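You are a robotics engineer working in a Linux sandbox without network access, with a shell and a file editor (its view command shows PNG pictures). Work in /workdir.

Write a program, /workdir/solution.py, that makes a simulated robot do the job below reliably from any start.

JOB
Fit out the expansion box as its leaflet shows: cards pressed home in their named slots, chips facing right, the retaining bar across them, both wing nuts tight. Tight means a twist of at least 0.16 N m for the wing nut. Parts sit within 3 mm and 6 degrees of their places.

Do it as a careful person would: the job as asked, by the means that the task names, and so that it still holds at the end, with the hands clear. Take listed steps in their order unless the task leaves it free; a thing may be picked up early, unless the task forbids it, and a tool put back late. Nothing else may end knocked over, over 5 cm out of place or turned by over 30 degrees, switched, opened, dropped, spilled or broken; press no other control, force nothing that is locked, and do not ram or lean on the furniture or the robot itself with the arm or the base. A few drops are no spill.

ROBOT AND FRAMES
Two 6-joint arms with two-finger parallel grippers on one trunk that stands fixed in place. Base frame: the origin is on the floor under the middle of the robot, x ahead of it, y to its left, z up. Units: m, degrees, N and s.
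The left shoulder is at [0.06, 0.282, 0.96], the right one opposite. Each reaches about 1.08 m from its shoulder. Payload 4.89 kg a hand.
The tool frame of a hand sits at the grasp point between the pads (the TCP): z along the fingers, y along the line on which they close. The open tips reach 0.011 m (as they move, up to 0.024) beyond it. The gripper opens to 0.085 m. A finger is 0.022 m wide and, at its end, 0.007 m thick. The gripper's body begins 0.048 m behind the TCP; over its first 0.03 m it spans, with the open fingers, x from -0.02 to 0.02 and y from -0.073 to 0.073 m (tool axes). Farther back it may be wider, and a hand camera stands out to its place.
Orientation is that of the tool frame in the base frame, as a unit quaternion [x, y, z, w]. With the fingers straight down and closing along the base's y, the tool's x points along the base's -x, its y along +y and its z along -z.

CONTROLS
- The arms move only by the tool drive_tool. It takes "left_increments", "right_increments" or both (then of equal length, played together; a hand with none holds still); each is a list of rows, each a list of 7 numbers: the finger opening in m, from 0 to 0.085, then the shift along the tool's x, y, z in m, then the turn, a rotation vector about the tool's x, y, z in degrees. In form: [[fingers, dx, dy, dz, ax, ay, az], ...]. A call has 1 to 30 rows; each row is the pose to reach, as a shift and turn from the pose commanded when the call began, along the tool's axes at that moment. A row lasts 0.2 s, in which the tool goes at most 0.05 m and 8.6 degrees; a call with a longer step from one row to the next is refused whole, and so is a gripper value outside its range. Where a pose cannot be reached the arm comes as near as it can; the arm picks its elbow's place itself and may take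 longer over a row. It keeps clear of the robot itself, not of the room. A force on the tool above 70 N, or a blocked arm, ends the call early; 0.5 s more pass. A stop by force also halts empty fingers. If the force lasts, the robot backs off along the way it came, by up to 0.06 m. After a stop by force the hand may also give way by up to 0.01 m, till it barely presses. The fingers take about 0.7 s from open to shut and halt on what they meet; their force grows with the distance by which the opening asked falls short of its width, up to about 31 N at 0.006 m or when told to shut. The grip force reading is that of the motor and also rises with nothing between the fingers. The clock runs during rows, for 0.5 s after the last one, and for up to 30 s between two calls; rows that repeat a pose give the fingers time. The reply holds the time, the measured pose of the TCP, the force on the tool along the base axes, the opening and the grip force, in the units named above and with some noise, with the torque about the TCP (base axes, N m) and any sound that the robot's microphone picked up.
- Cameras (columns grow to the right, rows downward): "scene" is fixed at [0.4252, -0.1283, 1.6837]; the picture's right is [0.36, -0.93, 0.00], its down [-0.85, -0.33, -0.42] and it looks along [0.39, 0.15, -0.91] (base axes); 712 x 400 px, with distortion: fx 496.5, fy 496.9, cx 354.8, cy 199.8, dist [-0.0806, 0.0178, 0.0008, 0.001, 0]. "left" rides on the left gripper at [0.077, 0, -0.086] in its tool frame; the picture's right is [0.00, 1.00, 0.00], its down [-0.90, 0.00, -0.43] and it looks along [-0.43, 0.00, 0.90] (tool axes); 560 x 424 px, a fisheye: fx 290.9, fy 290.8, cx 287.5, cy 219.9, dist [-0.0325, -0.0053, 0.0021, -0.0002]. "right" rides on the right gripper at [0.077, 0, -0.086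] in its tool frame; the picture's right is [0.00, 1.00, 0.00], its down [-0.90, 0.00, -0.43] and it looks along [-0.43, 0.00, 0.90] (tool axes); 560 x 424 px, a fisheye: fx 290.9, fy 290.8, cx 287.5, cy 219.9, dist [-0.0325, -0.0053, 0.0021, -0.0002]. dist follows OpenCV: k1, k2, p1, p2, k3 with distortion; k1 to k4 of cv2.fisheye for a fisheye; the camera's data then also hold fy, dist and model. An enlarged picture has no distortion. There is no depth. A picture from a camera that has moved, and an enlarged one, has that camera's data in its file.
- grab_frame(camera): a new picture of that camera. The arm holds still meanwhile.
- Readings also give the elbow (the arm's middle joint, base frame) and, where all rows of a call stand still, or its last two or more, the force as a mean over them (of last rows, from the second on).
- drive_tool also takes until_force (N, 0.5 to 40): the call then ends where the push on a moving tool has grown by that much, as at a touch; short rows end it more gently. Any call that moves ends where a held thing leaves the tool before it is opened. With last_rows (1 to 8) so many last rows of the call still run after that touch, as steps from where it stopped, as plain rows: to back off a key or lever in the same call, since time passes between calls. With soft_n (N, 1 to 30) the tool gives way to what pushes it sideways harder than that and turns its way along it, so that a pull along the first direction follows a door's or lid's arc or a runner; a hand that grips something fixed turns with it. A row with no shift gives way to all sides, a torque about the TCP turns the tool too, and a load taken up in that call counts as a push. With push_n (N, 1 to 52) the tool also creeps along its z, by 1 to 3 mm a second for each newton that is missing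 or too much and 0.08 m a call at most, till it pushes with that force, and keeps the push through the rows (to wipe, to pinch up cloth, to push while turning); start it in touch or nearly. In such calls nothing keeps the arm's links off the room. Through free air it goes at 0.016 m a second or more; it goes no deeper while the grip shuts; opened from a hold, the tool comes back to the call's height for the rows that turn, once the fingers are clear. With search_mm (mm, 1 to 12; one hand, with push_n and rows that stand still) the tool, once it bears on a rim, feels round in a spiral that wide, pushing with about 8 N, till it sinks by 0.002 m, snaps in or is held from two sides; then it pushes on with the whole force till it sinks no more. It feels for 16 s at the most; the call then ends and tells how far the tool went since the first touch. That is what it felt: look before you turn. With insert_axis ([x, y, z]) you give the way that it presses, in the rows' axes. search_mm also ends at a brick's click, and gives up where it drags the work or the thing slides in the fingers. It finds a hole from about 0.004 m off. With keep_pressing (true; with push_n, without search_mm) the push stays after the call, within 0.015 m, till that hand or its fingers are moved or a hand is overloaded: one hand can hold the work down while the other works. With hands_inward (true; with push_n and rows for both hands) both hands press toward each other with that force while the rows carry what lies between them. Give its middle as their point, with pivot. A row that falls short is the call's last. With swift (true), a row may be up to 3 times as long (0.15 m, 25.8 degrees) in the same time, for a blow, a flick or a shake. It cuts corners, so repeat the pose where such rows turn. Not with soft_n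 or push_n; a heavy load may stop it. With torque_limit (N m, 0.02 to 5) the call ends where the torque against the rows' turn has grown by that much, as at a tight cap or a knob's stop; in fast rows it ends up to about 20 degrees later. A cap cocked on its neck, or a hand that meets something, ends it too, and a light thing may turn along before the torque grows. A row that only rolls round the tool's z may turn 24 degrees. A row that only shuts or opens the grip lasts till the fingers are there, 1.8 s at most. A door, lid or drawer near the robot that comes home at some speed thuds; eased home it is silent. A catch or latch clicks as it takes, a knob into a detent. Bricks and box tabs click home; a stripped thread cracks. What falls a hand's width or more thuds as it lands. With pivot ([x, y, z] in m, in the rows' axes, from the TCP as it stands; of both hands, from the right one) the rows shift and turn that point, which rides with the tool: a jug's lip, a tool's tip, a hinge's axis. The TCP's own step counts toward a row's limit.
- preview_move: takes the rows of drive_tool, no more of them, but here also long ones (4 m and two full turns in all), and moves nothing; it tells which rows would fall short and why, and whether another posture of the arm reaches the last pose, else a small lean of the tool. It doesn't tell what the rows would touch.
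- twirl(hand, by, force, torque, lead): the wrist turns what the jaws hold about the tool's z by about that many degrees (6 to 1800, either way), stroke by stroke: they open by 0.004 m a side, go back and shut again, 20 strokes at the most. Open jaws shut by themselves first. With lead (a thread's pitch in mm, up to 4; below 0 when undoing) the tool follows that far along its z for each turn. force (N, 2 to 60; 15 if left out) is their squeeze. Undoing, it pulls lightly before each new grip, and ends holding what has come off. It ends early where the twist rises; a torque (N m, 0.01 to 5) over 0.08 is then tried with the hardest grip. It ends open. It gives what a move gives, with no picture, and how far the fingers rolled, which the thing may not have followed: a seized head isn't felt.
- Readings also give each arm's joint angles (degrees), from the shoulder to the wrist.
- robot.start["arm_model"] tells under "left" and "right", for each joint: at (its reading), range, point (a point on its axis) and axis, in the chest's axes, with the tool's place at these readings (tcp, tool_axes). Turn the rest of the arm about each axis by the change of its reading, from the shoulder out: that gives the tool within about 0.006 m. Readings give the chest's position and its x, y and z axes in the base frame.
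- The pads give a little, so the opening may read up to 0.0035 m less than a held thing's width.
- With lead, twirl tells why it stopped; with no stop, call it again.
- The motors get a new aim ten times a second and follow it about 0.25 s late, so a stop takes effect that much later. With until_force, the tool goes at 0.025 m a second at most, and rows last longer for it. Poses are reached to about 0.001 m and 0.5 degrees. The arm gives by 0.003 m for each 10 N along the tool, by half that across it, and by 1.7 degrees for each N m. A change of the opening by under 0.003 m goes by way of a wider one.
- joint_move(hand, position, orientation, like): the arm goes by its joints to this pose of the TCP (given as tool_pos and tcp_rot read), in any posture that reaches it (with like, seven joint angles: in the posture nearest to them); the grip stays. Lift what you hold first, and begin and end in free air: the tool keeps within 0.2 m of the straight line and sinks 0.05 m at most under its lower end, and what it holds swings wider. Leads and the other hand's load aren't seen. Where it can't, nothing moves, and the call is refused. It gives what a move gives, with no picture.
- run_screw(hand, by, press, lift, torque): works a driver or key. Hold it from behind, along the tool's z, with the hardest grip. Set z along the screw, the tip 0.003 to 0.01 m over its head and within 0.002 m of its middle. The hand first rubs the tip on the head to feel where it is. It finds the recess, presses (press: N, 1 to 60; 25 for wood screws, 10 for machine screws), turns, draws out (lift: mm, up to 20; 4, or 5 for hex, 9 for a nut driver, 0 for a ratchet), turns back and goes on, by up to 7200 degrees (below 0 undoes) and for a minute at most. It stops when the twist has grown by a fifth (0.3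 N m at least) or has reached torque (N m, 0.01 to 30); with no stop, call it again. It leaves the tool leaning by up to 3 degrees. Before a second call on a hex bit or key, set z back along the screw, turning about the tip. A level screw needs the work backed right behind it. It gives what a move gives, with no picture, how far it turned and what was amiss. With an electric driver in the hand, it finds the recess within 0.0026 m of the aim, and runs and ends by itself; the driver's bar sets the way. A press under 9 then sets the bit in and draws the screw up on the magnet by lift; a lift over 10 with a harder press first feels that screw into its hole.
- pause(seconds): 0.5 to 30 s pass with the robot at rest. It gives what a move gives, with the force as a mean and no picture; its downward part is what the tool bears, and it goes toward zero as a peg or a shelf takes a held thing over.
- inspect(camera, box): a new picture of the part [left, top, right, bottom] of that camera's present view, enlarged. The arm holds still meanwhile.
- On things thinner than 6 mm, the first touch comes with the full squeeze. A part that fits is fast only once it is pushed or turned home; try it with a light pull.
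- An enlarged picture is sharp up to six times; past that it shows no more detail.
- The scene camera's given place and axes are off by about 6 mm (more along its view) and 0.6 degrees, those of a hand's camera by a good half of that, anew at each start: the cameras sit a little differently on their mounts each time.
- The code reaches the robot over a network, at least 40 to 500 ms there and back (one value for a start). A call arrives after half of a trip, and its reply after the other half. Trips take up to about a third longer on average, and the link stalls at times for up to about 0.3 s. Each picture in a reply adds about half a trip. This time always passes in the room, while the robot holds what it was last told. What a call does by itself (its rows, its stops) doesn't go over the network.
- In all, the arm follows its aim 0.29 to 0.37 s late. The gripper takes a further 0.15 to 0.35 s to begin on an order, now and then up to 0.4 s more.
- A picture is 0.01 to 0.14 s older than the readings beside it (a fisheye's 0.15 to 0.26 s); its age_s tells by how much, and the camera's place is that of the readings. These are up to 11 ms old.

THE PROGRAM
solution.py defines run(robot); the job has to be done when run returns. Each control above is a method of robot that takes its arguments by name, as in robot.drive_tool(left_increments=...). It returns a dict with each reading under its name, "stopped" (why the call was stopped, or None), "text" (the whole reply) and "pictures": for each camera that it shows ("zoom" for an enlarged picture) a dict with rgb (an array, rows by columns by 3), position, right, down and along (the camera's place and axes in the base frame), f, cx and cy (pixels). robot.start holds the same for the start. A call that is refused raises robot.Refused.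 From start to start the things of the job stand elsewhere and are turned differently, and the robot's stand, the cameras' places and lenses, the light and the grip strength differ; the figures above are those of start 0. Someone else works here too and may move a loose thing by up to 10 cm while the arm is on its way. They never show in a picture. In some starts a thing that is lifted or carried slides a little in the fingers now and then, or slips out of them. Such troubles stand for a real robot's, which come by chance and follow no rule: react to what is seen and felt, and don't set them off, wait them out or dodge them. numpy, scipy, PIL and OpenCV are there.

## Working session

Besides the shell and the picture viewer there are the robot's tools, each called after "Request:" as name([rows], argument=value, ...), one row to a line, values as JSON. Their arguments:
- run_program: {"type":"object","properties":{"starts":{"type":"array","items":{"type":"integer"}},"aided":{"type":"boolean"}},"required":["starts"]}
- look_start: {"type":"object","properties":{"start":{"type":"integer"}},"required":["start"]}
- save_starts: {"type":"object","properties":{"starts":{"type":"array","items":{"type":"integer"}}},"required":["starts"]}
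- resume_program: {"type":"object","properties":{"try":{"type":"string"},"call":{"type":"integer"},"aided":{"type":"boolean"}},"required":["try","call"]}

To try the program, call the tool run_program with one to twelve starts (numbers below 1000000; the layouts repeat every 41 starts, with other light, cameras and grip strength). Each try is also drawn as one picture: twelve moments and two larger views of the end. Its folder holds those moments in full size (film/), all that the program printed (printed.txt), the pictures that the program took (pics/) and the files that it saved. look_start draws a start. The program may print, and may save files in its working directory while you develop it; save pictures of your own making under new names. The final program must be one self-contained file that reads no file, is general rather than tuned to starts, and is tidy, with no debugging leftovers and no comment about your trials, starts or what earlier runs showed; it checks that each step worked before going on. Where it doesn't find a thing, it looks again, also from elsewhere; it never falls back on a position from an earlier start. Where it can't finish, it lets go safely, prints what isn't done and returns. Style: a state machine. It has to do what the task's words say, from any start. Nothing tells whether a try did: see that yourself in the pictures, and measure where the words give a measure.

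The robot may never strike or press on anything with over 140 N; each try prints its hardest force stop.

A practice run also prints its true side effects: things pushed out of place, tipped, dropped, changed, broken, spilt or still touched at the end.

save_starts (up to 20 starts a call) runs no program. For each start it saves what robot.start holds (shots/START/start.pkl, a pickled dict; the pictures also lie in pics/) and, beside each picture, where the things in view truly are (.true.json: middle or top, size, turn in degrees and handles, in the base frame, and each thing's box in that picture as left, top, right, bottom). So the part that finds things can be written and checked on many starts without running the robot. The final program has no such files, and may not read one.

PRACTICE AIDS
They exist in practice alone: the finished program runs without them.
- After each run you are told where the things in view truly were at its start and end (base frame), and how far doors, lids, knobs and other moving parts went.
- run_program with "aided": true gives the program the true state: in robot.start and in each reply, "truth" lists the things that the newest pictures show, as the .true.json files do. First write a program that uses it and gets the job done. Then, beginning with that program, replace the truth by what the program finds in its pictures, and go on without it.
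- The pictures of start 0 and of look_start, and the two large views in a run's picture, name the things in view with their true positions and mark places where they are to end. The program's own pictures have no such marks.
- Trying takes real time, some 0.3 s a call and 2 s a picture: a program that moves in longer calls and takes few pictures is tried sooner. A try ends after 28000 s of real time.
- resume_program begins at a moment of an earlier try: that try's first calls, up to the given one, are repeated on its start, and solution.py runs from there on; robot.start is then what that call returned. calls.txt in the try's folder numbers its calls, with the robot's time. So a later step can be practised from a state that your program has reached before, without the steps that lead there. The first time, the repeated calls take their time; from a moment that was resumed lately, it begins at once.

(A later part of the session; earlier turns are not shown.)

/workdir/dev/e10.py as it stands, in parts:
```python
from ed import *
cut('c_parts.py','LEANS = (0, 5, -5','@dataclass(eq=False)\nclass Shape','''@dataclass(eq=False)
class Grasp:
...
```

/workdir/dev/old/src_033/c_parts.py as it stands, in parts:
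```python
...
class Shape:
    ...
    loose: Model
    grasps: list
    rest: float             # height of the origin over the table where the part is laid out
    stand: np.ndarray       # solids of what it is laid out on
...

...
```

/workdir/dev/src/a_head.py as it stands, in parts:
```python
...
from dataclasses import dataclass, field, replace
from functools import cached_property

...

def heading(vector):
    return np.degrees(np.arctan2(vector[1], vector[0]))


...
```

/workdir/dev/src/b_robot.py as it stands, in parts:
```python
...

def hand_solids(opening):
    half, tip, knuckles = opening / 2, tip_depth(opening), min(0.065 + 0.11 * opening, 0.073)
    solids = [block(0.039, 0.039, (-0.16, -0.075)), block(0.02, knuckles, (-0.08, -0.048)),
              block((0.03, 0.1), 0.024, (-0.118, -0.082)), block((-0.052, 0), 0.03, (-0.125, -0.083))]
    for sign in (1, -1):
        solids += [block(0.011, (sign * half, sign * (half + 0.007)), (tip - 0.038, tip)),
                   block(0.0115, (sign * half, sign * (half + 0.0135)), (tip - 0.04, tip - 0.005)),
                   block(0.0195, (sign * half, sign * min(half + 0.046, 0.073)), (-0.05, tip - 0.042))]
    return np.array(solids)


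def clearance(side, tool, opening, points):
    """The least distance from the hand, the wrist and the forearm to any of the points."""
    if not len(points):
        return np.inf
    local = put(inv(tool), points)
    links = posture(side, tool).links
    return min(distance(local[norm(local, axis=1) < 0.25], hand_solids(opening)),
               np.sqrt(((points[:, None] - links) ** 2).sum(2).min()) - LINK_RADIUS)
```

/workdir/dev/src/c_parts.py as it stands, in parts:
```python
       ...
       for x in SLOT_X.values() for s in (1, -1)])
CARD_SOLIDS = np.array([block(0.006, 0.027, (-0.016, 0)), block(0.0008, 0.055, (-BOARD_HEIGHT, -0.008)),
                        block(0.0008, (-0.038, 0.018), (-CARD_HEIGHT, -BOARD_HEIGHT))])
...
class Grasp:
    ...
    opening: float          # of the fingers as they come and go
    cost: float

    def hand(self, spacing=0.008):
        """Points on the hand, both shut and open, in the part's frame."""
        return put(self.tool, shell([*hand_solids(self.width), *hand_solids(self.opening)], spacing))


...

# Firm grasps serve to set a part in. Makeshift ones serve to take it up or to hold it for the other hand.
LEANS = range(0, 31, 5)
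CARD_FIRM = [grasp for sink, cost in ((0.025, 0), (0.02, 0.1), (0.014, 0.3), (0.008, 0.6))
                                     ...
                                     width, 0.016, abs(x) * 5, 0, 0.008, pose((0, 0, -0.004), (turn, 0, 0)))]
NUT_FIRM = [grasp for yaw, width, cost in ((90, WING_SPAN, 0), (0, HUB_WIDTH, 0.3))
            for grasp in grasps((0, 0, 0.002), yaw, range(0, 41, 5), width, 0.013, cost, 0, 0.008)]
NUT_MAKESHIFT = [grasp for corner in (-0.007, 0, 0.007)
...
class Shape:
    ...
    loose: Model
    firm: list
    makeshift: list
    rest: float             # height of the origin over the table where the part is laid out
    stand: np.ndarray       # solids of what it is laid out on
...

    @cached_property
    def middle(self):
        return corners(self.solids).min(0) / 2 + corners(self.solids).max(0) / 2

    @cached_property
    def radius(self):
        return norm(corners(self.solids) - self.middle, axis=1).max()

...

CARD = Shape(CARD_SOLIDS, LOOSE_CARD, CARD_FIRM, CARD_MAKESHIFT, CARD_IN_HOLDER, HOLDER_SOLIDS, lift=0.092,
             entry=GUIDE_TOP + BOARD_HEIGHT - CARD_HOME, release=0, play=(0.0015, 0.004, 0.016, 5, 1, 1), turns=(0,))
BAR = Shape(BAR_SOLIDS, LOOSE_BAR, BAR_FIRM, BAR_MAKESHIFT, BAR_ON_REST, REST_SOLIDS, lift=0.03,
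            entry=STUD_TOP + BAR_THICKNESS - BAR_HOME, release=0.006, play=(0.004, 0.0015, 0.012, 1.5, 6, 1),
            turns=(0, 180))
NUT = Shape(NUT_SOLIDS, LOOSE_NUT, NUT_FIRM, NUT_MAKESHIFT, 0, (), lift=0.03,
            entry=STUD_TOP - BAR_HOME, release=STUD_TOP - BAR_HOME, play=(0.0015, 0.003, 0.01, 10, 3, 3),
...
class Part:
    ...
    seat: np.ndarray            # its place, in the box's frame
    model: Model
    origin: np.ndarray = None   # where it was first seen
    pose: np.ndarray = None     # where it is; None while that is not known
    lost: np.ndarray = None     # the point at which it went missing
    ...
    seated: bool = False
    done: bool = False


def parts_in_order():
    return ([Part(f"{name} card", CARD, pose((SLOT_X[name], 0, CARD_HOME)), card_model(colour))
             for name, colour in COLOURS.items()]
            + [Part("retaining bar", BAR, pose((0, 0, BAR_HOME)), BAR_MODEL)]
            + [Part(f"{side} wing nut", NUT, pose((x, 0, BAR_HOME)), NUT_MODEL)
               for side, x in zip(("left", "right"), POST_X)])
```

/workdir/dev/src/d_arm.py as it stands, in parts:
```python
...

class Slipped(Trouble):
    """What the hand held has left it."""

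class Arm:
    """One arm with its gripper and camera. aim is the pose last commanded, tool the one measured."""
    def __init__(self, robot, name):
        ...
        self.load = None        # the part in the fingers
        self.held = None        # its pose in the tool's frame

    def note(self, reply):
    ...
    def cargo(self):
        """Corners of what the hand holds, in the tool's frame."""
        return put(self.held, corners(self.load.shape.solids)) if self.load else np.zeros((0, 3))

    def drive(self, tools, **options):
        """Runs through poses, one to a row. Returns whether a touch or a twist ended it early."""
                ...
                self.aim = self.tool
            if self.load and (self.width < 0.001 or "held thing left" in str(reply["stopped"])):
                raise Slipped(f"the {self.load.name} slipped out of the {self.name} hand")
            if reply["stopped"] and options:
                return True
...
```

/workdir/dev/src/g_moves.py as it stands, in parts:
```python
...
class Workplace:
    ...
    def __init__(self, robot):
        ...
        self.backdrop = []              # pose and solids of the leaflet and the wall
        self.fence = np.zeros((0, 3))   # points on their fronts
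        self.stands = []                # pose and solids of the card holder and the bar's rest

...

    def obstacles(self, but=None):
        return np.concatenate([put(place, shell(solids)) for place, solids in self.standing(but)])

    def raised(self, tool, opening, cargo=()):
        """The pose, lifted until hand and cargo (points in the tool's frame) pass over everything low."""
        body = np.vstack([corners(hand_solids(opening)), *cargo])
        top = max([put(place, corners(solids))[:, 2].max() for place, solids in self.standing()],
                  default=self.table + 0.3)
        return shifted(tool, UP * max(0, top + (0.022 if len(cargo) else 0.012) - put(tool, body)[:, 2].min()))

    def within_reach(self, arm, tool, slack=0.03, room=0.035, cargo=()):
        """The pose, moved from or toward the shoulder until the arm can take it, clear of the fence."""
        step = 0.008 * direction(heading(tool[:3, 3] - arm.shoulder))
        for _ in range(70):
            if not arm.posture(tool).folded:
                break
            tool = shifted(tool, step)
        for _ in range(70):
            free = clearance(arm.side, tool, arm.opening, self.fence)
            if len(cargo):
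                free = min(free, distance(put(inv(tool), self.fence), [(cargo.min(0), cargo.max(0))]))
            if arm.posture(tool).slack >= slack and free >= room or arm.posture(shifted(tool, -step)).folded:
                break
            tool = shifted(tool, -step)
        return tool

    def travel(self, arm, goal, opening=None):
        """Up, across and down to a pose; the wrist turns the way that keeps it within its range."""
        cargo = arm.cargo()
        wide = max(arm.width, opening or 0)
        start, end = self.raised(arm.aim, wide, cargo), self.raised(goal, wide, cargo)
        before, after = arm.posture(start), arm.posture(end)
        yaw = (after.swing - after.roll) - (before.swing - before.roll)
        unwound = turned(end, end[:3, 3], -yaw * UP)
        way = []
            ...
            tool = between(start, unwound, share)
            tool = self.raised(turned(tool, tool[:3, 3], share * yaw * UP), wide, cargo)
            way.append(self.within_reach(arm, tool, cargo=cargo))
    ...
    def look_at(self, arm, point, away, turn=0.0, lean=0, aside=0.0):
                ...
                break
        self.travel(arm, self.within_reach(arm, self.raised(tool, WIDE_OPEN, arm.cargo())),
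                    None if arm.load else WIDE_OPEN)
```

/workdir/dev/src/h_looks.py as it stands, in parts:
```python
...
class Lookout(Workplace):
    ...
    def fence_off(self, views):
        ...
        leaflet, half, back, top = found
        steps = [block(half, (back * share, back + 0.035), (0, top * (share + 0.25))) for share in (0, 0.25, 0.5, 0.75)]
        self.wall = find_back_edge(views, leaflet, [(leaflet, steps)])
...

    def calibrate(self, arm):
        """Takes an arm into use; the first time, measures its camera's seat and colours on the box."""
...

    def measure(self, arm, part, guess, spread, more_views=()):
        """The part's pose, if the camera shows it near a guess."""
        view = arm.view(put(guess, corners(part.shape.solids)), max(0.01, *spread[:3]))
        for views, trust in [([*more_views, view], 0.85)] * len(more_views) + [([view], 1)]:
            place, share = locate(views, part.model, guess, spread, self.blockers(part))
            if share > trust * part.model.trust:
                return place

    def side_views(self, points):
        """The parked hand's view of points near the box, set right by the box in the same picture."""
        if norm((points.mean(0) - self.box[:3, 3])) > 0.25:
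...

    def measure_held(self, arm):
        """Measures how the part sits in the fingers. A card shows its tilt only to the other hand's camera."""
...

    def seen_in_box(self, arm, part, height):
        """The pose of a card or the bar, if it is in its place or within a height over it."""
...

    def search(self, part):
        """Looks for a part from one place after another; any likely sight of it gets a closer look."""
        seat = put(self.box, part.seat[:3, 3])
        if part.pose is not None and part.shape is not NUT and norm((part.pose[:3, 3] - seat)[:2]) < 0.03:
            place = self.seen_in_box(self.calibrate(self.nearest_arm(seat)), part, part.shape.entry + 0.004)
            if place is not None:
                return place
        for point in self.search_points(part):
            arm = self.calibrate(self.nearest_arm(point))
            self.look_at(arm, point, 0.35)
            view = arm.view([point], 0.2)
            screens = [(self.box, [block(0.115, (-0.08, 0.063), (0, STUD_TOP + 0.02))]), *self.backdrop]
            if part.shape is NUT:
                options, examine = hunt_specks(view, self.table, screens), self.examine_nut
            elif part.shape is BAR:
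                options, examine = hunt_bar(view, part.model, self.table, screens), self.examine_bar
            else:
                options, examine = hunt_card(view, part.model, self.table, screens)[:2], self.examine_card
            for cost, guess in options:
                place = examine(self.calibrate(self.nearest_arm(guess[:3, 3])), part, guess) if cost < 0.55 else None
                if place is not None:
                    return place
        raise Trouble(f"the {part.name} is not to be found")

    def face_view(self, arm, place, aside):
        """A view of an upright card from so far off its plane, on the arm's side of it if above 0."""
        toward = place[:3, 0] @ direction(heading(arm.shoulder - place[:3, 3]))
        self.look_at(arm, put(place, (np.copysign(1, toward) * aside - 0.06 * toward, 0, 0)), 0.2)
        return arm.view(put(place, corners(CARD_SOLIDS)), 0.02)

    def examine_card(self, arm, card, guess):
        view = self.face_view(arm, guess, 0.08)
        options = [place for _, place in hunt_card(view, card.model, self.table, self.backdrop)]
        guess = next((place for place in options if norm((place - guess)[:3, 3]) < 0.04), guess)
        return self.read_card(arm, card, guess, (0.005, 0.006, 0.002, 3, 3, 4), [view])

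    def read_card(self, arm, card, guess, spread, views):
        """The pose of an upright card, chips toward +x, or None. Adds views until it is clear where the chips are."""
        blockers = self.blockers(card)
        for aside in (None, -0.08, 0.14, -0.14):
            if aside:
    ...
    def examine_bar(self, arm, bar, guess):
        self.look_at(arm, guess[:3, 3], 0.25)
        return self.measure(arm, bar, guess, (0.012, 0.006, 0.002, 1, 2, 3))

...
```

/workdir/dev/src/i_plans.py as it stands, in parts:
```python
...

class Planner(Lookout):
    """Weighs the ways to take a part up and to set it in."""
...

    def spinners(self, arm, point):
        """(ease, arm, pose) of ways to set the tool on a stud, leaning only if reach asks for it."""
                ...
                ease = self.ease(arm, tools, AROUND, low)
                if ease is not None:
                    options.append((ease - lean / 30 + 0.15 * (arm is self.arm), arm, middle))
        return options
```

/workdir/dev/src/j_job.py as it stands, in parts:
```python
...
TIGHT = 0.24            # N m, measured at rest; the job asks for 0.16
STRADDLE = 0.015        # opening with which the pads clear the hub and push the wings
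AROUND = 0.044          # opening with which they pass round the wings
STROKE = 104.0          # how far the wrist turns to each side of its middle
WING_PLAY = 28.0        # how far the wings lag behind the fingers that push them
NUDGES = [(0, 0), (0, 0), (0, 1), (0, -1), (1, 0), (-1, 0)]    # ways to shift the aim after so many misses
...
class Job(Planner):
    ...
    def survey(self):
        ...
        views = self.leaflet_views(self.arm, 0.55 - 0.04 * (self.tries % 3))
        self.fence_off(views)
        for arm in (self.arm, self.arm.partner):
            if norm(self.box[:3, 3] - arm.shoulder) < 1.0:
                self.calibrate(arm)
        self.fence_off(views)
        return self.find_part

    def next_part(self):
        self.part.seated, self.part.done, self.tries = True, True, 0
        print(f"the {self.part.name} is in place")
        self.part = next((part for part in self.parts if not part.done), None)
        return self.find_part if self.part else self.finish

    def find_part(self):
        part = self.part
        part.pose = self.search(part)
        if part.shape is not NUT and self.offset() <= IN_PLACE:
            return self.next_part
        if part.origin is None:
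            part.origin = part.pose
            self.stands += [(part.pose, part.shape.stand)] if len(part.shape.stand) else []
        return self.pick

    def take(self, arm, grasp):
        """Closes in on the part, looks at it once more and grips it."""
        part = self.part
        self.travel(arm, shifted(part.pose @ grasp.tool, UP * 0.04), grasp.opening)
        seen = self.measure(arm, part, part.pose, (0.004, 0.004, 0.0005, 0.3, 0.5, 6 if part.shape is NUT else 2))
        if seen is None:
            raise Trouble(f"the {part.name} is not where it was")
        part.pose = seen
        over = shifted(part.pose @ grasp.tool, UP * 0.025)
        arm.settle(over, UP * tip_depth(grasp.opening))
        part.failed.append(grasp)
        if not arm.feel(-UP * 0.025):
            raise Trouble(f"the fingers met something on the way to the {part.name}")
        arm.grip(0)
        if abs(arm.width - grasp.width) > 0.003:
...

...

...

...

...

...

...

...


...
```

View /workdir/view/a.png

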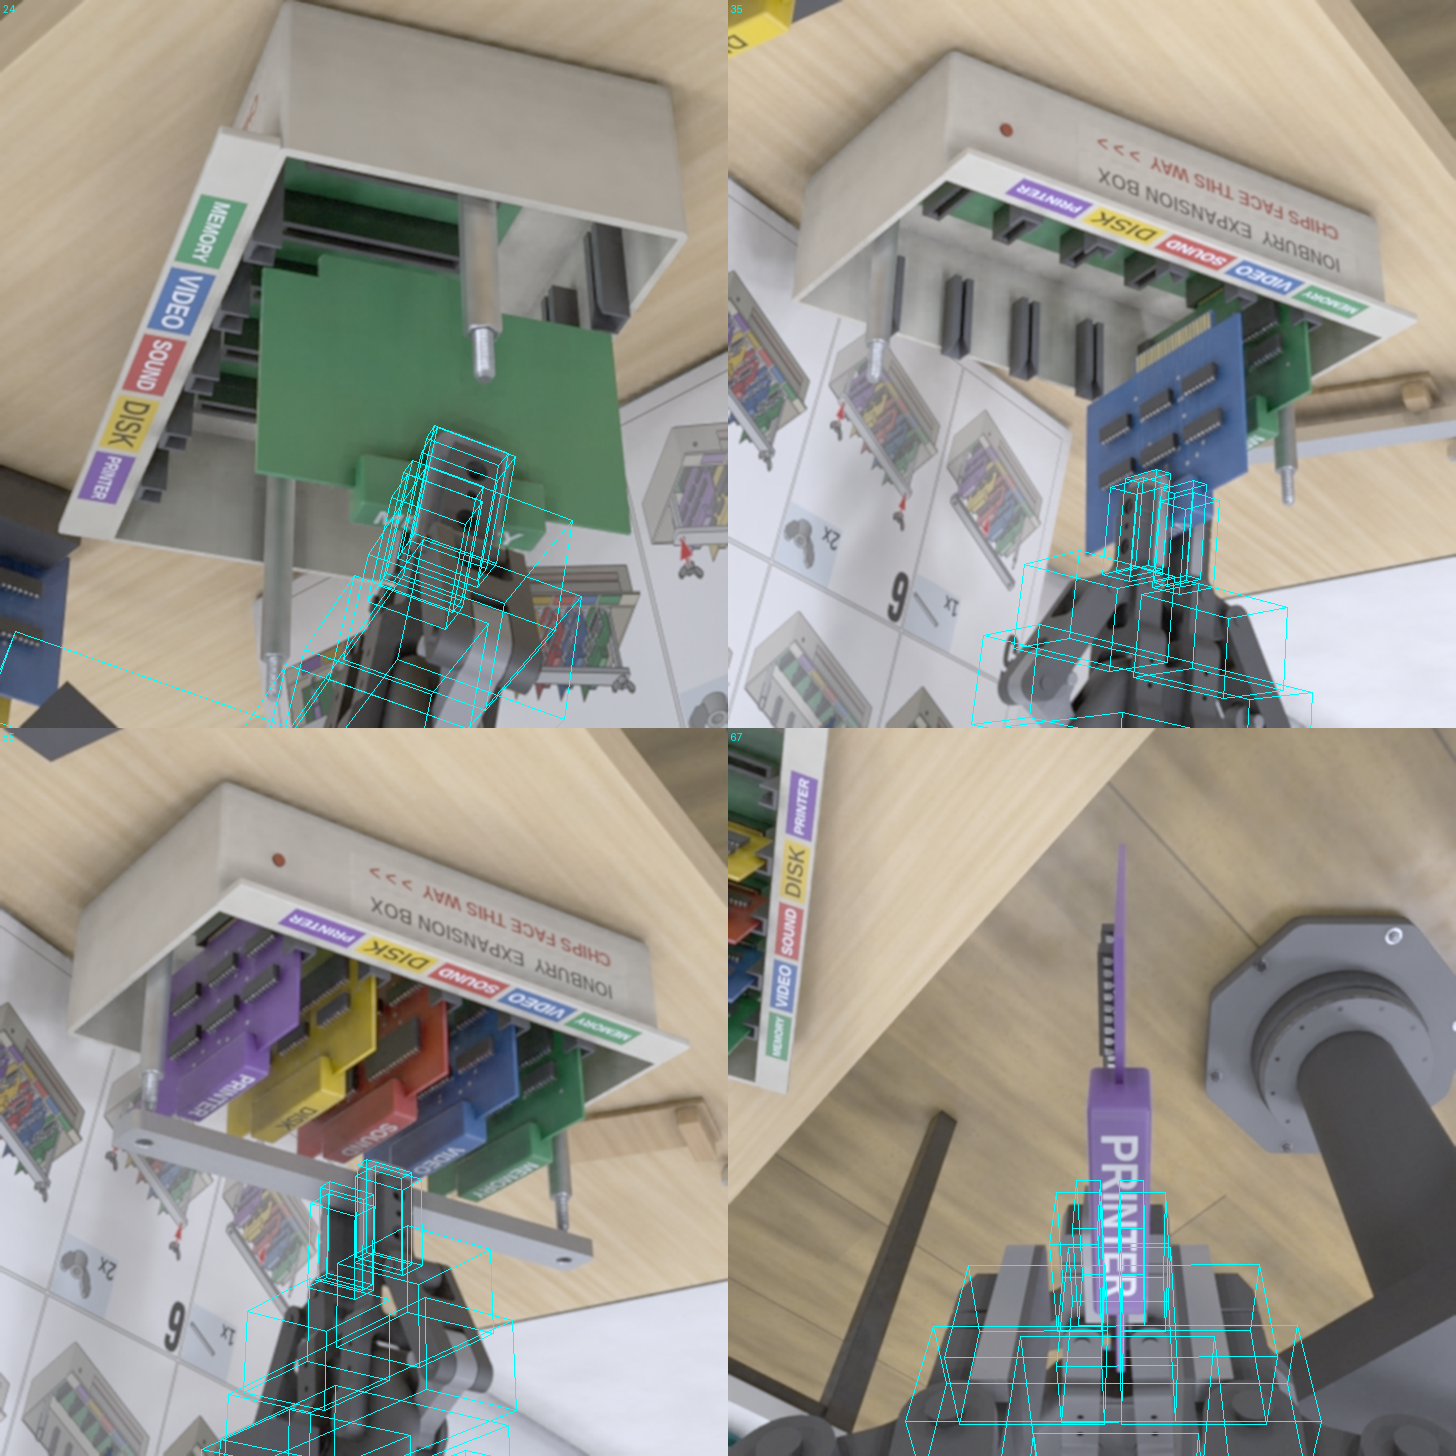

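```bash
cd /workdir/dev; cat > e11.py <<'EOF'
from ed import *
sub('a_head.py','from functools import cached_property','from functools import cache, cached_property')
sub('a_head.py','''def heading(vector):''','''def tilt(frame):
    """How far a pose's z is from straight up."""
    return np.degrees(np.arccos(np.clip(frame[2, 2], -1, 1)))


def heading(vector):''')
cut('b_robot.py','def hand_solids(opening)','def clearance','''def hand_solids(opening):
    half, tip, knuckles = opening / 2, tip_depth(opening), min(0.065 + 0.11 * opening, 0.073)
    solids = [block(0.039, 0.039, (-0.16, -0.075)), block(0.02, 0.045, (-0.08, -0.048)),
              block(0.0145, knuckles, (-0.09, -0.048)),
              block((0.03, 0.1), 0.024, (-0.118, -0.082)), block((-0.052, 0), 0.03, (-0.125, -0.083))]
    links = ((0.011, 0.007, 0), (0.0115, 0.0135, 0.005), (0.0195, 0.017, 0.04), (0.0145, 0.035, 0.044),
             (0.0145, 0.046, 0.06))       # half the width, the thickness, and how far behind the tip it begins
    return np.array(solids + [block(width, (sign * half, sign * min(half + thickness, 0.075)), (-0.05, tip - back))
                              for sign in (1, -1) for width, thickness, back in links])


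@cache
def hand_points(millimetres):
    """Points all over a hand that is so far open."""
    return shell(hand_solids(millimetres / 1000), 0.012)


''')
sub('c_parts.py','''    def hand(self, spacing=0.008):
        """Points on the hand, both shut and open, in the part's frame."""
        return put(self.tool, shell([*hand_solids(self.width), *hand_solids(self.opening)], spacing))
''','''''')
sub('c_parts.py','''    cost: float


''','''    cost: float

''')
sub('c_parts.py','''    @cached_property
    def middle(self):''','''    @cached_property
    def points(self):
        return shell(self.solids, 0.015)

    @cached_property
    def middle(self):''')
sub('d_arm.py','''        """Corners of what the hand holds, in the tool's frame."""
        return put(self.held, corners(self.load.shape.solids)) if self.load else np.zeros((0, 3))''','''        """Points on what the hand holds, in the tool's frame."""
        return put(self.held, self.load.shape.points) if self.load else np.zeros((0, 3))''')
sub('d_arm.py','''        self.held = None        # its pose in the tool's frame
''','''        self.grasp = None       # how it was taken
        self.held = None        # its pose in the tool's frame
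''')
sub('d_arm.py','''            if self.load and (self.width < 0.001 or "held thing left" in str(reply["stopped"])):
''','''            self.lost_hold = self.load and ("held thing left" in str(reply["stopped"])
                                            or self.width < self.grasp.width - 0.007)
            if self.lost_hold:
''')
sub('g_moves.py','''        self.fence = np.zeros((0, 3))   # points on their fronts
''','')
cut('g_moves.py','    def obstacles(self','    def travel(','''    def obstacles(self, but=None):
        return np.concatenate([put(place, shell(solids)) for place, solids in self.standing(but)])

    def room(self, arm, tool, opening, cargo=()):
        """How far hand, cargo (points in the tool's frame), wrist and forearm are from the leaflet and the wall."""
        bodies = ((put(tool, np.vstack([hand_points(round(1000 * opening)), *cargo])), 0),
                  (arm.posture(tool).links, LINK_RADIUS))
        return min((distance(put(inv(frame), points), solids) - radius
                    for frame, solids in self.backdrop for points, radius in bodies), default=np.inf)

    def raised(self, arm, tool, opening, cargo=()):
        """The pose, lifted until wrist, hand and cargo pass over everything low."""
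        top = max([put(place, corners(solids))[:, 2].max() for place, solids in self.standing()],
                  default=self.table + 0.3)
        top += 0.012 + 0.01 * bool(len(cargo)) + 0.03 * any(part.lost is not None for part in self.parts)
        lowest = min(put(tool, np.vstack([corners(hand_solids(opening)), *cargo]))[:, 2].min(),
                     arm.posture(tool).links[:, 2].min() - LINK_RADIUS)
        return shifted(tool, UP * max(0, top - lowest))

    def within_reach(self, arm, tool, slack=0.03, room=0.035, cargo=()):
        """The pose, moved from or toward the shoulder until the arm can take it, clear of the backdrop."""
        step = 0.008 * direction(heading(tool[:3, 3] - arm.shoulder))
        for _ in range(70):
            if not arm.posture(tool).folded:
                break
            tool = shifted(tool, step)
        for _ in range(70):
            if arm.posture(tool).slack >= slack and self.room(arm, tool, arm.opening, cargo) >= room \\
                    or arm.posture(shifted(tool, -step)).folded:
                break
            tool = shifted(tool, -step)
        return tool

''')
sub('g_moves.py','self.raised(arm.aim, wide, cargo), self.raised(goal, wide, cargo)','self.raised(arm, arm.aim, wide, cargo), self.raised(arm, goal, wide, cargo)')
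sub('g_moves.py','self.raised(turned(','self.raised(arm, turned(')
sub('g_moves.py','self.raised(tool, WIDE_OPEN','self.raised(arm, tool, WIDE_OPEN')
cut('h_looks.py','        steps = [block(half','    def calibrate(self','''        board = (leaflet @ pose(turn=(-np.degrees(np.arctan2(back, top)), 0, 0)),
                 [block(half + 0.006, (-0.008, 0.03), (0, np.hypot(back, top) + 0.006))])
        self.wall = find_back_edge(views, leaflet, [board])
        if self.wall is None:
            self.wall = leaflet @ pose((0, back + 0.035, 0))
        self.backdrop = [board, (self.wall, [block(2, (0, 2), 1)])]

''')
EOF
python3 e11.py; cat > t11.py <<'EOF'
from real import *
for run in sys.argv[1:]:
    j,L=realjob(run)
    for p in j.parts[:6]: p.seated=True
    p=j.parts[6]; low=j.obstacles(but=p); arm=j.arms[0]
    print(run,p.pose[:3,3],heading(p.pose[:3,0]),'wall',put(inv(j.wall),p.pose[:3,3]),'leaflet',put(inv(j.backdrop[0][0]),p.pose[:3,3]),j.backdrop[0][1][0].ravel())
    for g in NUT.firm:
        t=p.pose@g.tool; P=arm.posture(t); room=j.room(arm,t,g.opening); gap=clearance(1,t,g.opening,low); tab=put(t,corners(hand_solids(g.opening)))[:,2].min()-j.table
        if P.slack>.005 and room>.002: print(g.width,f'lean {np.degrees(np.arccos(-t[2,2])):.0f} dir {heading(t[:3,2]):.0f} cam {heading(t[:3,0]):.0f} slack {P.slack:.3f} roll {P.roll:.0f} room {room:.4f} gap {gap:.4f} tab {tab:.4f}')
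EOF
python3 t11.py 032_start11 032_start3
```

```text
032_start11 [0.983  0.366  0.7397] 23.0 wall [-0.2627 -0.0621  0.0001] leaflet [-0.2624  0.0572  0.0124] [-0.214  -0.008   0.      0.214   0.03    0.3154]
0.033 lean 30 dir -67 cam 113 slack 0.051 roll 78 room 0.0026 gap 0.0346 tab 0.0017
0.033 lean 35 dir -67 cam 113 slack 0.057 roll 79 room 0.0047 gap 0.0327 tab 0.0014
0.033 lean 35 dir -67 cam -67 slack 0.057 roll -101 room 0.0047 gap 0.0327 tab 0.0014
0.033 lean 40 dir -67 cam 113 slack 0.062 roll 80 room 0.0068 gap 0.0311 tab 0.0011
0.033 lean 40 dir -67 cam -67 slack 0.062 roll -100 room 0.0068 gap 0.0311 tab 0.0011
032_start3 [0.979  0.222  0.7397] 35.0 wall [-0.2842 -0.0687 -0.0003] leaflet [-0.2848  0.0648  0.0132] [-0.2165 -0.008   0.      0.2165  0.03    0.3153]
0.033 lean 10 dir -55 cam 125 slack 0.015 roll 53 room 0.0072 gap 0.0739 tab 0.0020
0.033 lean 15 dir -55 cam 125 slack 0.029 roll 53 room 0.0090 gap 0.0721 tab 0.0022
0.033 lean 15 dir -55 cam -55 slack 0.029 roll -127 room 0.0046 gap 0.0721 tab 0.0022
0.033 lean 20 dir -55 cam 125 slack 0.044 roll 54 room 0.0123 gap 0.0688 tab 0.0019
0.033 lean 20 dir -55 cam -55 slack 0.044 roll -126 room 0.0113 gap 0.0688 tab 0.0019
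0.033 lean 25 dir -55 cam 125 slack 0.058 roll 54 room 0.0155 gap 0.0653 tab 0.0016
0.033 lean 25 dir -55 cam -55 slack 0.058 roll -126 room 0.0155 gap 0.0653 tab 0.0016
0.033 lean 30 dir -55 cam 125 slack 0.071 roll 54 room 0.0188 gap 0.0617 tab 0.0013
0.033 lean 30 dir -55 cam -55 slack 0.071 roll -126 room 0.0188 gap 0.0617 tab 0.0013
0.033 lean 35 dir -55 cam 125 slack 0.082 roll 54 room 0.0220 gap 0.0580 tab 0.0011
0.033 lean 35 dir -55 cam -55 slack 0.082 roll -126 room 0.0220 gap 0.0580 tab 0.0011
0.033 lean 40 dir -55 cam 125 slack 0.091 roll 53 room 0.0252 gap 0.0546 tab 0.0008
0.033 lean 40 dir -55 cam -55 slack 0.091 roll -127 room 0.0252 gap 0.0546 tab 0.0008
```

```bash
cd /workdir/dev; cat > e12.py <<'EOF'
from ed import *
# ---- parts
sub('c_parts.py','''CARD_SOLIDS = np.array([block(0.006''','''TUB_SOLIDS = np.array([block(0.112, 0.06, (0, MAIN_BOARD))]
                      + [block((x - 0.005, x + 0.005), (-0.042, 0.022), (0, 0.025)) for x in SLOT_X.values()])
CARD_SOLIDS = np.array([block(0.006''')
sub('c_parts.py','''for yaw, width, cost in ((90, WING_SPAN, 0), (0, HUB_WIDTH, 0.3))
''','''for yaw, width, cost in ((90, WING_SPAN, 0), (0, HUB_WIDTH, 0.3), (20, HUB_WIDTH, 0.8),
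                                          (-20, HUB_WIDTH, 0.8))
''')
sub('c_parts.py','''    model: Model
    origin:''','''    model: Model
    colour: tuple
    origin:''')
sub('c_parts.py','''    done: bool = False

''','''    done: bool = False

    def go_missing(self, place):
        self.pose, self.lost, self.seated = None, put(place, self.shape.middle), False

''')
sub('c_parts.py','card_model(colour))\n','card_model(colour), colour)\n')
sub('c_parts.py','BAR_MODEL)]','BAR_MODEL, STEEL)]')
sub('c_parts.py','BAR_HOME)), NUT_MODEL)','BAR_HOME)), NUT_MODEL, STEEL)')
# ---- arm
cut('d_arm.py','class Slipped','class Arm:','')
cut('d_arm.py','            self.lost_hold = ','''            if reply["stopped"] and options''','''            self.slipped = "held thing left" in str(reply["stopped"])
            if self.load and (self.slipped or self.has_lost_hold()):
                raise Trouble(f"the {self.load.name} slipped out of the {self.name} hand")
''')
sub('d_arm.py','''        self.held = None        # its pose in the tool's frame
''','''        self.held = None        # its pose in the tool's frame
        self.slipped = False    # there was a sign that it has left the fingers
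''')
sub('d_arm.py','''    def drive(self''','''    def has_lost_hold(self):
        """Shut fingers are enough to tell, unless they held a mere board."""
        return self.width < 0.001 and (self.slipped or self.grasp.width > 0.007)

    def drive(self''')
# ---- moves
sub('g_moves.py','''        return np.concatenate([put(place, shell(solids)) for place, solids in self.standing(but)])''',
'''        return np.vstack([put(place, shell(solids)) for place, solids in [*self.standing(but), (self.box, TUB_SOLIDS)]])''')
# ---- looks
cut('h_looks.py','    def measure(self','    def side_views','''    def measure(self, arm, part, guess, spread, more_views=()):
        """The part's pose, if the camera shows it near a guess."""
        model = part.model if tilt(guess) < 15 else part.shape.loose
        view = arm.view(put(guess, part.shape.points), max(0.01, *spread[:3]))
        for views, trust in [([*more_views, view], 0.85)] * len(more_views) + [([view], 1)]:
            place, share = locate(views, model, guess, spread, self.blockers(part))
            if share > trust * model.trust:
                return place

''')
cut('h_looks.py','    def measure_held(self','    def seen_in_box','''    def measure_held(self, arm, more_views=None):
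        """Measures how the part sits in the fingers, and returns by how much that has changed.
        A card shows its tilt only to the other hand's camera."""
        part, before = arm.load, arm.cargo()
        arm.come_to_rest()
        if more_views is None:
            more_views = self.side_views(put(arm.tool, before)) if part.shape is not NUT else []
        guess = arm.tool @ arm.held
        play = part.shape.play if tilt(guess) < 15 else (0.006, 0.006, 0.006, 6, 6, 6)
        for wider in (1, 2.5):
            seen = self.measure(arm, part, guess, np.multiply(play, wider), more_views)
            if seen is not None:
                arm.held = inv(arm.tool) @ seen
                return np.abs(arm.cargo() - before).max()
        arm.slipped = True
        raise Trouble(f"the {part.name} is not to be seen in the {arm.name} hand")

    def search_points(self, part):
        """Where to look for a part: where it went missing or its like were seen, then along the table."""
        near = [part.lost] + [p.origin[:3, 3] for p in self.parts[::-1] if p.shape is part.shape and p.origin is not None]
        along = self.wall[:3, 0] * (1 if part.shape is CARD else -1)
        points = [point for point in near if point is not None][:1]
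        points += [self.box[:3, 3] + step * along for step in (0.27, 0, -0.27, 0.42, -0.42)]
        return [np.r_[point[:2], self.table + 0.02] for point in points]

''')
cut('h_looks.py','    def search(self','    def face_view','''    def search(self, part):
        """Looks for a part from one place after another; any likely sight of it gets a closer look."""
        seat = put(self.box, part.seat[:3, 3])
        if part.lost is not None and part.shape is not NUT and norm((part.lost - seat)[:2]) < 0.03:
            place = self.seen_in_box(self.calibrate(self.nearest_arm(seat)), part, part.shape.entry + 0.004)
            if place is not None:
                return place
        for point in self.search_points(part):
            arm = self.calibrate(self.nearest_arm(point))
            self.look_at(arm, point, 0.35)
            view = arm.view([point], 0.2)
            for sightings in (self.laid_out, self.fallen)[::1 if part.lost is None else -1]:
                for examine, guess in sightings(view, part):
                    if self.is_free(part, guess):
                        place = examine(self.calibrate(self.nearest_arm(guess[:3, 3])), part, guess)
                        if place is not None and self.is_free(part, place):
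                            return place

    def is_free(self, part, place):
        """Whether a place is over the table and not that of another such part."""
        x, y, _ = put(inv(self.wall), place[:3, 3])
        return abs(x) < 0.62 and -0.5 < y < 0 and all(
            norm((other.pose - place)[:3, 3]) > 0.012 for other in self.parts
            if other is not part and other.model is part.model and other.pose is not None)

    def laid_out(self, view, part):
        """Sightings of a part that stands as it is laid out: each a way to examine it and a guess of its pose."""
        screens = [(self.box, [block(0.115, (-0.08, 0.063), (0, STUD_TOP + 0.02))]), *self.backdrop]
        if part.shape is NUT:
            options, examine = hunt_specks(view, self.table, screens), self.examine_nut
        elif part.shape is BAR:
            options, examine = hunt_bar(view, part.model, self.table, screens), self.examine_bar
        else:
            options, examine = hunt_card(view, part.model, self.table, screens)[:2], self.examine_card
        return [(examine, guess) for cost, guess in options if cost < 0.55]

    def fallen(self, view, part):
        """Sightings of a part that may lie anyhow."""
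        points = self.clue(view, part).blobs(part.shape.area)[:5]
        if part.lost is not None:
            points.sort(key=lambda point: norm((point - part.lost)[:2]))
        return [(self.examine_fallen, pose(point)) for point in points[:3]]

    def clue(self, view, part):
        things = [*self.standing(part), (self.box, TUB_SOLIDS), (self.box, [block(2, 2, (-0.1, 0))])]
        lookalikes = [(self.box, BOX_SOLIDS), *self.backdrop] + [(self.box, TUB_SOLIDS)] * (part.colour == GREEN)
        if part.colour == STEEL:
            lookalikes += [(place, solids) for place, solids in things if solids is BAR_SOLIDS or solids is NUT_SOLIDS]
        return Clue(view, part.colour, things, lookalikes)

    def examine_fallen(self, arm, part, guess):
        point, views = guess[:3, 3], []
        for stations in (((0, 0), (0, 0.09), (0, -0.09)), ((-30, 0.04), (20, -0.04))):
            for lean, aside in stations:
                self.look_at(arm, point, 0.24, lean=lean, aside=aside)
                views.append(arm.view([point], part.shape.radius + 0.025))
            share, place = locate_loose([self.clue(view, part) for view in views], part.shape, point,
                                        self.blockers(part), self.table)
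            if share > part.shape.loose.trust:
                return place
            if share < 0.35:
                break

''')
sub('h_looks.py','''        self.look_at(arm, guess[:3, 3], 0.25)
        return self.measure(arm, bar, guess, (0.012, 0.006, 0.002, 1, 2, 3))''','''        self.look_at(arm, guess[:3, 3], 0.25)
        if not hidden(put(inv(self.backdrop[0][0]), ...''') if False else None
open('src/f_loose.py','a').write('''

def locate_loose(clues, shape, point, blockers, table):
    """The best fit of a part that lies anyhow near a point: how far the views bear it out, and its pose."""
    views = [clue.view for clue in clues]

    def rated(guess):
        place, share = locate(views, shape.loose, guess, (0.003, 0.003, 0.003, *[0.2 / shape.radius + 1] * 3), blockers)
        points = put(place, shape.points)
        cover = np.mean([clue.cover(shape.grains, place[None])[0] * norm(point - clue.view.eye) ** 2 for clue in clues])
        if cover < 0.06 * shape.area or points[:, 2].min() < table - 0.004:
            return 0.0, place
        return share + (0.03 * np.clip(chip_side(views, place, blockers), -2, 2) if shape is CARD else 0), place

    options = [rated(guess) for guess in hunt_loose(clues, shape, point, shape.radius + 0.02)]
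    best = max(options, key=lambda option: option[0])[1]
    options += [rated(best @ level((0, 0, 0), yaw)) for yaw in (0, 180)]
    share, place = max(options, key=lambda option: option[0])
    if shape is BAR and tilt(place) > 90:
        place = place @ pose((0, 0, -BAR_THICKNESS), (180, 0, 0))
    return share, place
''')
# ---- plans
cut('i_plans.py','class Planner','    def spinners','''APPROACH = 0.05         # the last stretch to a part, which the fingers go along their own axis
STRADDLE = 0.015        # opening with which the pads clear a nut's hub and push its wings
AROUND = 0.044          # opening with which they pass round the wings
STROKE = 104.0          # how far the wrist turns to each side of its middle


def backed(tool, way):
    return tool @ pose((0, 0, -way))


def hand_gap(first, second):
    """How far apart two hands keep on one part while the second comes and the first goes."""
    if not 45 < tilt(inv(first.tool) @ second.tool) < 155:
        return -1.0
    hand = np.vstack([hand_points(round(1000 * opening)) for opening in (first.width, first.opening)])
    other = [*hand_solids(second.width), *hand_solids(second.opening)]
    gaps = []
    for going, coming in ((0, 0), (0, 0.025), (0.025, 0)):
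        points = put(inv(backed(second.tool, coming)) @ backed(first.tool, going), hand)
        gaps.append(distance(points[norm(points + 0.05 * UP, axis=1) < 0.13], other))
    return min(gaps)


class Planner(Lookout):
    """Weighs the ways to take a part up, to pass it from hand to hand and to set it in."""

    def ease(self, arm, tools, opening, low):
        """Up to 1.4: how well an arm stands at all these poses, clear of low points; -inf if it cannot."""
        postures = [arm.posture(tool) for tool in tools]
        slack, roll = min(p.slack for p in postures), max(abs(p.roll) for p in postures)
        if slack < LEAST_SLACK or roll > ROLL_RANGE or any(p.folded or p.locked for p in postures):
            return -np.inf
        room = min(self.room(arm, tool, opening) for tool in tools)
        lowest = min([put(tool, corners(hand_solids(opening)))[:, 2].min() + 0.002 for tool in tools]
                     + [p.links[:, 2].min() - LINK_RADIUS - 0.02 for p in postures])
        gap = min([lowest - self.table] + [clearance(arm.side, tool, opening, low) for tool in tools])
        if room < 0.003 or gap < 0.0005:
            return -np.inf
        return (min(slack / 0.04, 1) * 0.6 + min(room / 0.05, 1) * 0.4 + min(gap / 0.004, 1) * 0.4
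                - max(0.012 - room, 0) * 80 - roll / 1000)

    def best_seat(self, arm, part, grasp, low):
        """The ease and the pose of the best way to set in a part that is held so."""
        shape, held, best = part.shape, inv(grasp.tool), (-np.inf, None)
        for yaw in shape.turns if grasp.firm else ():
            seat = self.box @ part.seat @ level((0, 0, 0), yaw)
            tools = [seat @ level(UP * shape.release, turn) @ grasp.tool for turn in shape.sweep]
            if np.ptp([arm.posture(tool).roll for tool in tools]) < 180:
                above = self.raised(arm, tools[0], grasp.width, put(held, shape.points))
                best = max(best, (self.ease(arm, [*tools, above], grasp.width + 0.006, low), seat),
                           key=lambda option: option[0])
        return best

    def choose_grasp(self, part):
        """The arm and grasp that serve best at both ends; else the best for taking the part up."""
        low, best = self.obstacles(but=part), (-np.inf, None, None)
        around = np.vstack([low, put(part.pose, shell(part.shape.solids))])
        for grasp, arm in itertools.product(part.shape.grasps, self.arms):
            tool = part.pose @ grasp.tool
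            lean = 180 - tilt(tool)
            cost = part.cost(grasp) + lean / 40 + 0.15 * (arm is not self.arm)
            if lean > 65 or 1.4 - cost - 3 * (not grasp.firm) <= best[0]:
                continue
            start = backed(tool, APPROACH)
            ease = self.ease(arm, [tool, backed(tool, 0.02), shifted(tool, UP * part.shape.lift)], grasp.opening, low)
            if ease - cost > best[0]:
                ease = min(ease, self.ease(arm, [start, shifted(start, UP * 0.03)], grasp.opening, around))
            if ease - cost > best[0]:
                score = max(min(ease, self.best_seat(arm, part, grasp, low)[0]), ease - 3) - cost
                best = max(best, (score, arm, grasp), key=lambda option: option[0])
        if best[1] is None:
            raise Trouble(f"no hand can grasp the {part.name}")
        return best[1:]

    def choose_meeting(self, giver):
        """Where to hold a part out, and the grasp with which the other hand is to take it: one with which
        that hand can set it in, or else one that leaves room for such a grasp by the giver."""
        part, low, first = giver.load, self.obstacles(), giver.hold()
        finals = {arm: [grasp for grasp in part.shape.grasps if self.best_seat(arm, part, grasp, low)[0] > -np.inf]
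                  for arm in self.arms}
        options = []
        for grasp in part.shape.grasps:
            gap = hand_gap(first, grasp)
            if gap > 0.004:
                final = grasp in finals[giver.partner]
                lean = 180 - tilt(grasp.tool) if final else abs(tilt(inv(first.tool) @ grasp.tool) - 90)
                options.append((2 * final + min(gap / 0.012, 1.5) - part.cost(grasp) - lean / 60, final, grasp))
        for _, final, grasp in sorted(options, key=lambda option: -option[0]):
            if final or any(hand_gap(grasp, last) > 0.004 for last in finals[giver]):
                place = self.meeting_place(giver, first, grasp, low)
                if place is not None:
                    return place, grasp
        raise Trouble(f"the hands cannot pass the {part.name}")

    def meeting_place(self, giver, first, second, low):
        """The best pose for a part between both hands: low, over the box, each hand from its own side."""
        taker, shape = giver.partner, giver.load.shape
        up, left = -first.tool[:3, 2] - second.tool[:3, 2], giver.side * (second.tool - first.tool)[:3, 2]
        frame = pose(shape.middle)
        frame[:3, :3] = np.transpose([axis / norm(axis) for axis in (np.cross(left, up), left, up)])
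        best = (-np.inf, None)
        for share, lean, turn, roll in itertools.product((0, 0.3, 0.6, 1), (0, 25, 50), (0, 25, -25), (0, 25, -25)):
            cost = share + (lean + abs(turn) + abs(roll)) / 150
            if 1.4 - cost <= best[0]:
                continue
            point = self.box[:3, 3] + share * ((0.55, 0, self.table) - self.box[:3, 3])
            place = level(point, heading(point) + turn) @ pose(turn=(roll, -lean, 0)) @ inv(frame)
            for arm, grasp in ((giver, first), (taker, second)):
                place = self.raised(arm, place @ grasp.tool, grasp.opening, put(inv(grasp.tool), shape.points))
                place = place @ inv(grasp.tool)
            place = shifted(place, UP * 0.02)
            tools = place @ first.tool, place @ second.tool
            links = giver.posture(tools[0]).links, taker.posture(tools[1]).links
            if norm(links[0][:, None] - links[1], axis=2).min() > 2 * LINK_RADIUS + 0.04:
                ease = min(self.ease(arm, [tool, backed(tool, 2 * APPROACH)], WIDE_OPEN, low)
                           for arm, tool in zip((giver, taker), tools))
                best = max(best, (ease - cost, place), key=lambda option: option[0])
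        return best[1]

''')
sub('i_plans.py','if ease is not None:\n                    options.append((ease - lean','if ease > -np.inf:\n                    options.append((ease - lean')
sub('c_parts.py','''    cost: float

''','''    cost: float
    firm: bool = False      # it serves to set the part in, not just to take it up or to pass it on

''')
sub('c_parts.py','''    firm: list
    makeshift: list
''','''    grasps: list
''')
sub('c_parts.py','CARD_FIRM, CARD_MAKESHIFT,','firm(CARD_FIRM) + CARD_MAKESHIFT,')
sub('c_parts.py','BAR_FIRM, BAR_MAKESHIFT,','firm(BAR_FIRM) + BAR_MAKESHIFT,')
sub('c_parts.py','NUT_FIRM, NUT_MAKESHIFT,','firm(NUT_FIRM) + NUT_MAKESHIFT,')
sub('c_parts.py','''# Firm grasps serve to set a part in. Makeshift ones serve to take it up or to hold it for the other hand.
''','''def firm(some):
    return [replace(grasp, firm=True) for grasp in some]


''')
sub('c_parts.py','''    def go_missing(''','''    def cost(self, grasp):
        """A grasp counts for less with each one like it that did not work."""
        return grasp.cost + 0.5 * sum(norm(turn_of(inv(grasp.tool) @ failed.tool)) < 20 for failed in self.failed)

    def go_missing(''')
sub('d_arm.py','''    def has_lost_hold(''','''    def hold(self):
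        """The grasp as it has turned out."""
        return replace(self.grasp, tool=inv(self.held))

    def has_lost_hold(''')
# ---- job
cut('j_job.py','STRADDLE = 0.015','WING_PLAY','')
sub('j_job.py','''        self.fence_off(views)
        return self.find_part
''','''        self.fence_off(views)
        return self.take_stock

    def take_stock(self):
        """Finds all parts before any is moved, so that the hands know what is in their way."""
        for part in self.parts:
            if part.origin is None:
                self.find(part)
        return self.find_part

    def find(self, part):
        part.pose = self.search(part)
        if part.pose is not None:
            part.lost = None
            if part.origin is None:
                part.origin = part.pose
                if len(part.shape.stand) and abs(part.pose[2, 3] - self.table - part.shape.rest) < 0.003:
                    self.stands.append((part.pose, part.shape.stand))
''')
cut('j_job.py','    def find_part(self)','    def height_left','''    def find_part(self):
        part = self.part
        if part.pose is None:
            self.find(part)
        if part.pose is None:
            self.tries += 2
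            raise Trouble(f"the {part.name} is not to be found")
        return self.next_part if part.shape is not NUT and self.offset() <= IN_PLACE else self.pick

    def take(self, arm, grasp, place):
        """From a little way off, slides the fingers round a part that has this pose, and grips it."""
        part, tool, start = self.part, place @ grasp.tool, arm.aim
        arm.settle(backed(tool, APPROACH - 0.01), UP * tip_depth(grasp.opening))
        arrived = arm.feel((APPROACH - 0.01) * tool[:3, 2])
        if not arrived and put(inv(tool), arm.tool[:3, 3])[2] > -0.003:
            arm.move(backed(arm.tool, 0.001), rest=1)
            arrived = True
        if arrived:
            arm.grip(0)
        if not arrived or abs(arm.width - grasp.width) > (0.003 if grasp.width > 0.007 else 0.005):
            part.failed.append(grasp)
            arm.grip(grasp.opening)
            arm.move(backed(arm.aim, APPROACH), start, step=0.015)
            return False
        arm.load, arm.grasp, arm.held, arm.slipped = part, grasp, inv(grasp.tool), False
        return True

    def pick(self):
        part = self.part
        arm, grasp = self.choose_grasp(part)
        self.travel(self.calibrate(arm), backed(part.pose @ grasp.tool, APPROACH), grasp.opening)
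        spread = (0.004, 0.004, 0.0005, 0.3, 0.5, 6 if part.shape is NUT else 2) if tilt(part.pose) < 4 \\
            else (0.002, 0.002, 0.002, 1, 1, 1)
        seen = self.measure(arm, part, part.pose, spread)
        if seen is None or not self.take(arm, grasp, seen):
            part.go_missing(part.pose)
            raise Trouble(f"the {part.name} is not where it was" if seen is None else f"the {part.name} was not gripped")
        part.pose = seen
        if part.shape is CARD and grasp.firm and self.offset() < 0.015 and part.misses % 3:
            return self.press_card
        arm.shift(UP * 0.024, step=0.008, rest=0)
        arm.shift(UP * (part.shape.lift - 0.024), step=0.025, rest=0)
        return self.carry

    def hand_over(self):
        """The other hand takes the part, for this one cannot set it in as it holds it."""
        giver, taker, part = self.arm, self.arm.partner, self.part
        self.tries += 1
        if self.tries > TRIES:
            return self.give_up
        self.park(taker)
        place, grasp = self.choose_meeting(giver)
        self.travel(giver, place @ inv(giver.held))
        self.travel(taker, backed(place @ grasp.tool, 2 * APPROACH), grasp.opening)
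        if self.measure_held(giver, [taker.view(put(place, part.shape.points))] if taker.calibrated else []) > 0.005:
            return self.hand_over
        if not self.take(taker, grasp, giver.tool @ giver.held):
            raise Trouble(f"the {taker.name} hand did not get hold of the {part.name}")
        giver.load, self.arm = None, taker
        giver.grip(giver.grasp.opening)
        giver.move(backed(giver.aim, 2 * APPROACH), step=0.015, rest=0)
        self.park(giver)
        return self.carry

    def carry(self):
        """Brings the part to just over its place, measuring both the box and the part as it is held."""
        arm, part = self.arm, self.part
        ease, seat = self.best_seat(arm, part, arm.hold(), self.obstacles())
        if ease == -np.inf:
            return self.hand_over
        self.park(arm.partner)
        nudge = np.multiply(NUDGES[part.misses % len(NUDGES)], 0.0009)
        seat = pose((*nudge, 0)) @ inv(self.box) @ seat
        over = shifted(self.box @ seat @ inv(arm.held), UP * (part.shape.entry + 0.02))
        self.travel(arm, self.raised(arm, over, arm.width, arm.cargo()))
        if not self.measure_box(arm):
            raise Trouble("the box has moved")
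        for _ in range(4):
            steady = self.measure_held(arm) < 0.0012
            tool = shifted(self.box @ seat @ inv(arm.held), UP * (part.shape.entry + 0.005))
            nose = put(arm.held, UP * part.shape.solids[:, 0, 2].min())
            near = norm(put(tool, nose) - put(arm.tool, nose)) < 0.003
            if not near:
                arm.move(shifted(tool, UP * (arm.aim[2, 3] - tool[2, 3])), tool, step=0.015, rest=1)
            arm.settle(tool, nose)
            if near and steady:
                break
        return {CARD: self.press_card, BAR: self.lower_bar, NUT: self.start_nut}[part.shape]

''')
sub('j_job.py','''        if self.height_left() > 0.005 and not arm.heard:
            raise self.missed("does not go home")
        card.pose = self.let_go(arm)
''','''        card.pose = self.let_go(arm)
''')
sub('j_job.py','''        if seen is not None:
            self.part.pose = seen
        if seen is None or self.offset() > IN_PLACE:
''','''        if seen is None:
            self.part.go_missing(self.part.pose)
        else:
            self.part.pose = seen
        if seen is None or self.offset() > IN_PLACE:
''')
sub('j_job.py','''            nut.seated = False
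''','''            nut.go_missing(nut.pose)
''')
cut('j_job.py','    def recover(self)','    def finish(self)','''    def recover(self):
        self.tries += 1
        for arm in self.arms:
            arm.wait()
            if arm.load and arm.has_lost_hold():
                arm.load.go_missing(arm.tool @ arm.held)
                arm.load = None
                arm.grip(0.02)
        if self.tries > TRIES or self.part is None:
            return self.give_up if self.tries < TRIES + 6 else None
        if self.box is None:
            return self.find_box
        if not any(arm.calibrated for arm in self.arms):
            return self.survey
        if self.arm.load:
            return self.carry
        if self.part.seated:
            return self.run_nut_down
        return self.take_stock

    def give_up(self):
        """Puts down what is still in a hand, as near as can be to where it came from."""
        for arm in self.arms:
            if arm.load:
                self.park(arm.partner)
                back = arm.load.origin @ inv(arm.held)
                if not arm.grasp.firm:
                    back[:3, :3] = arm.aim[:3, :3]
                self.travel(arm, self.within_reach(arm, self.raised(arm, back, arm.width, arm.cargo()), LEAST_SLACK, 0.012))
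                arm.feel(-UP * (put(arm.aim, arm.cargo())[:, 2].min() - self.table + 0.005))
                self.let_go(arm)
        return self.finish

''')
EOF
python3 e12.py && ./build.sh; grep -n "is None\|is not None" src/i_plans.py
```

```text
1943 /workdir/solution.py
75:        if best[1] is None:
95:                if place is not None:
```

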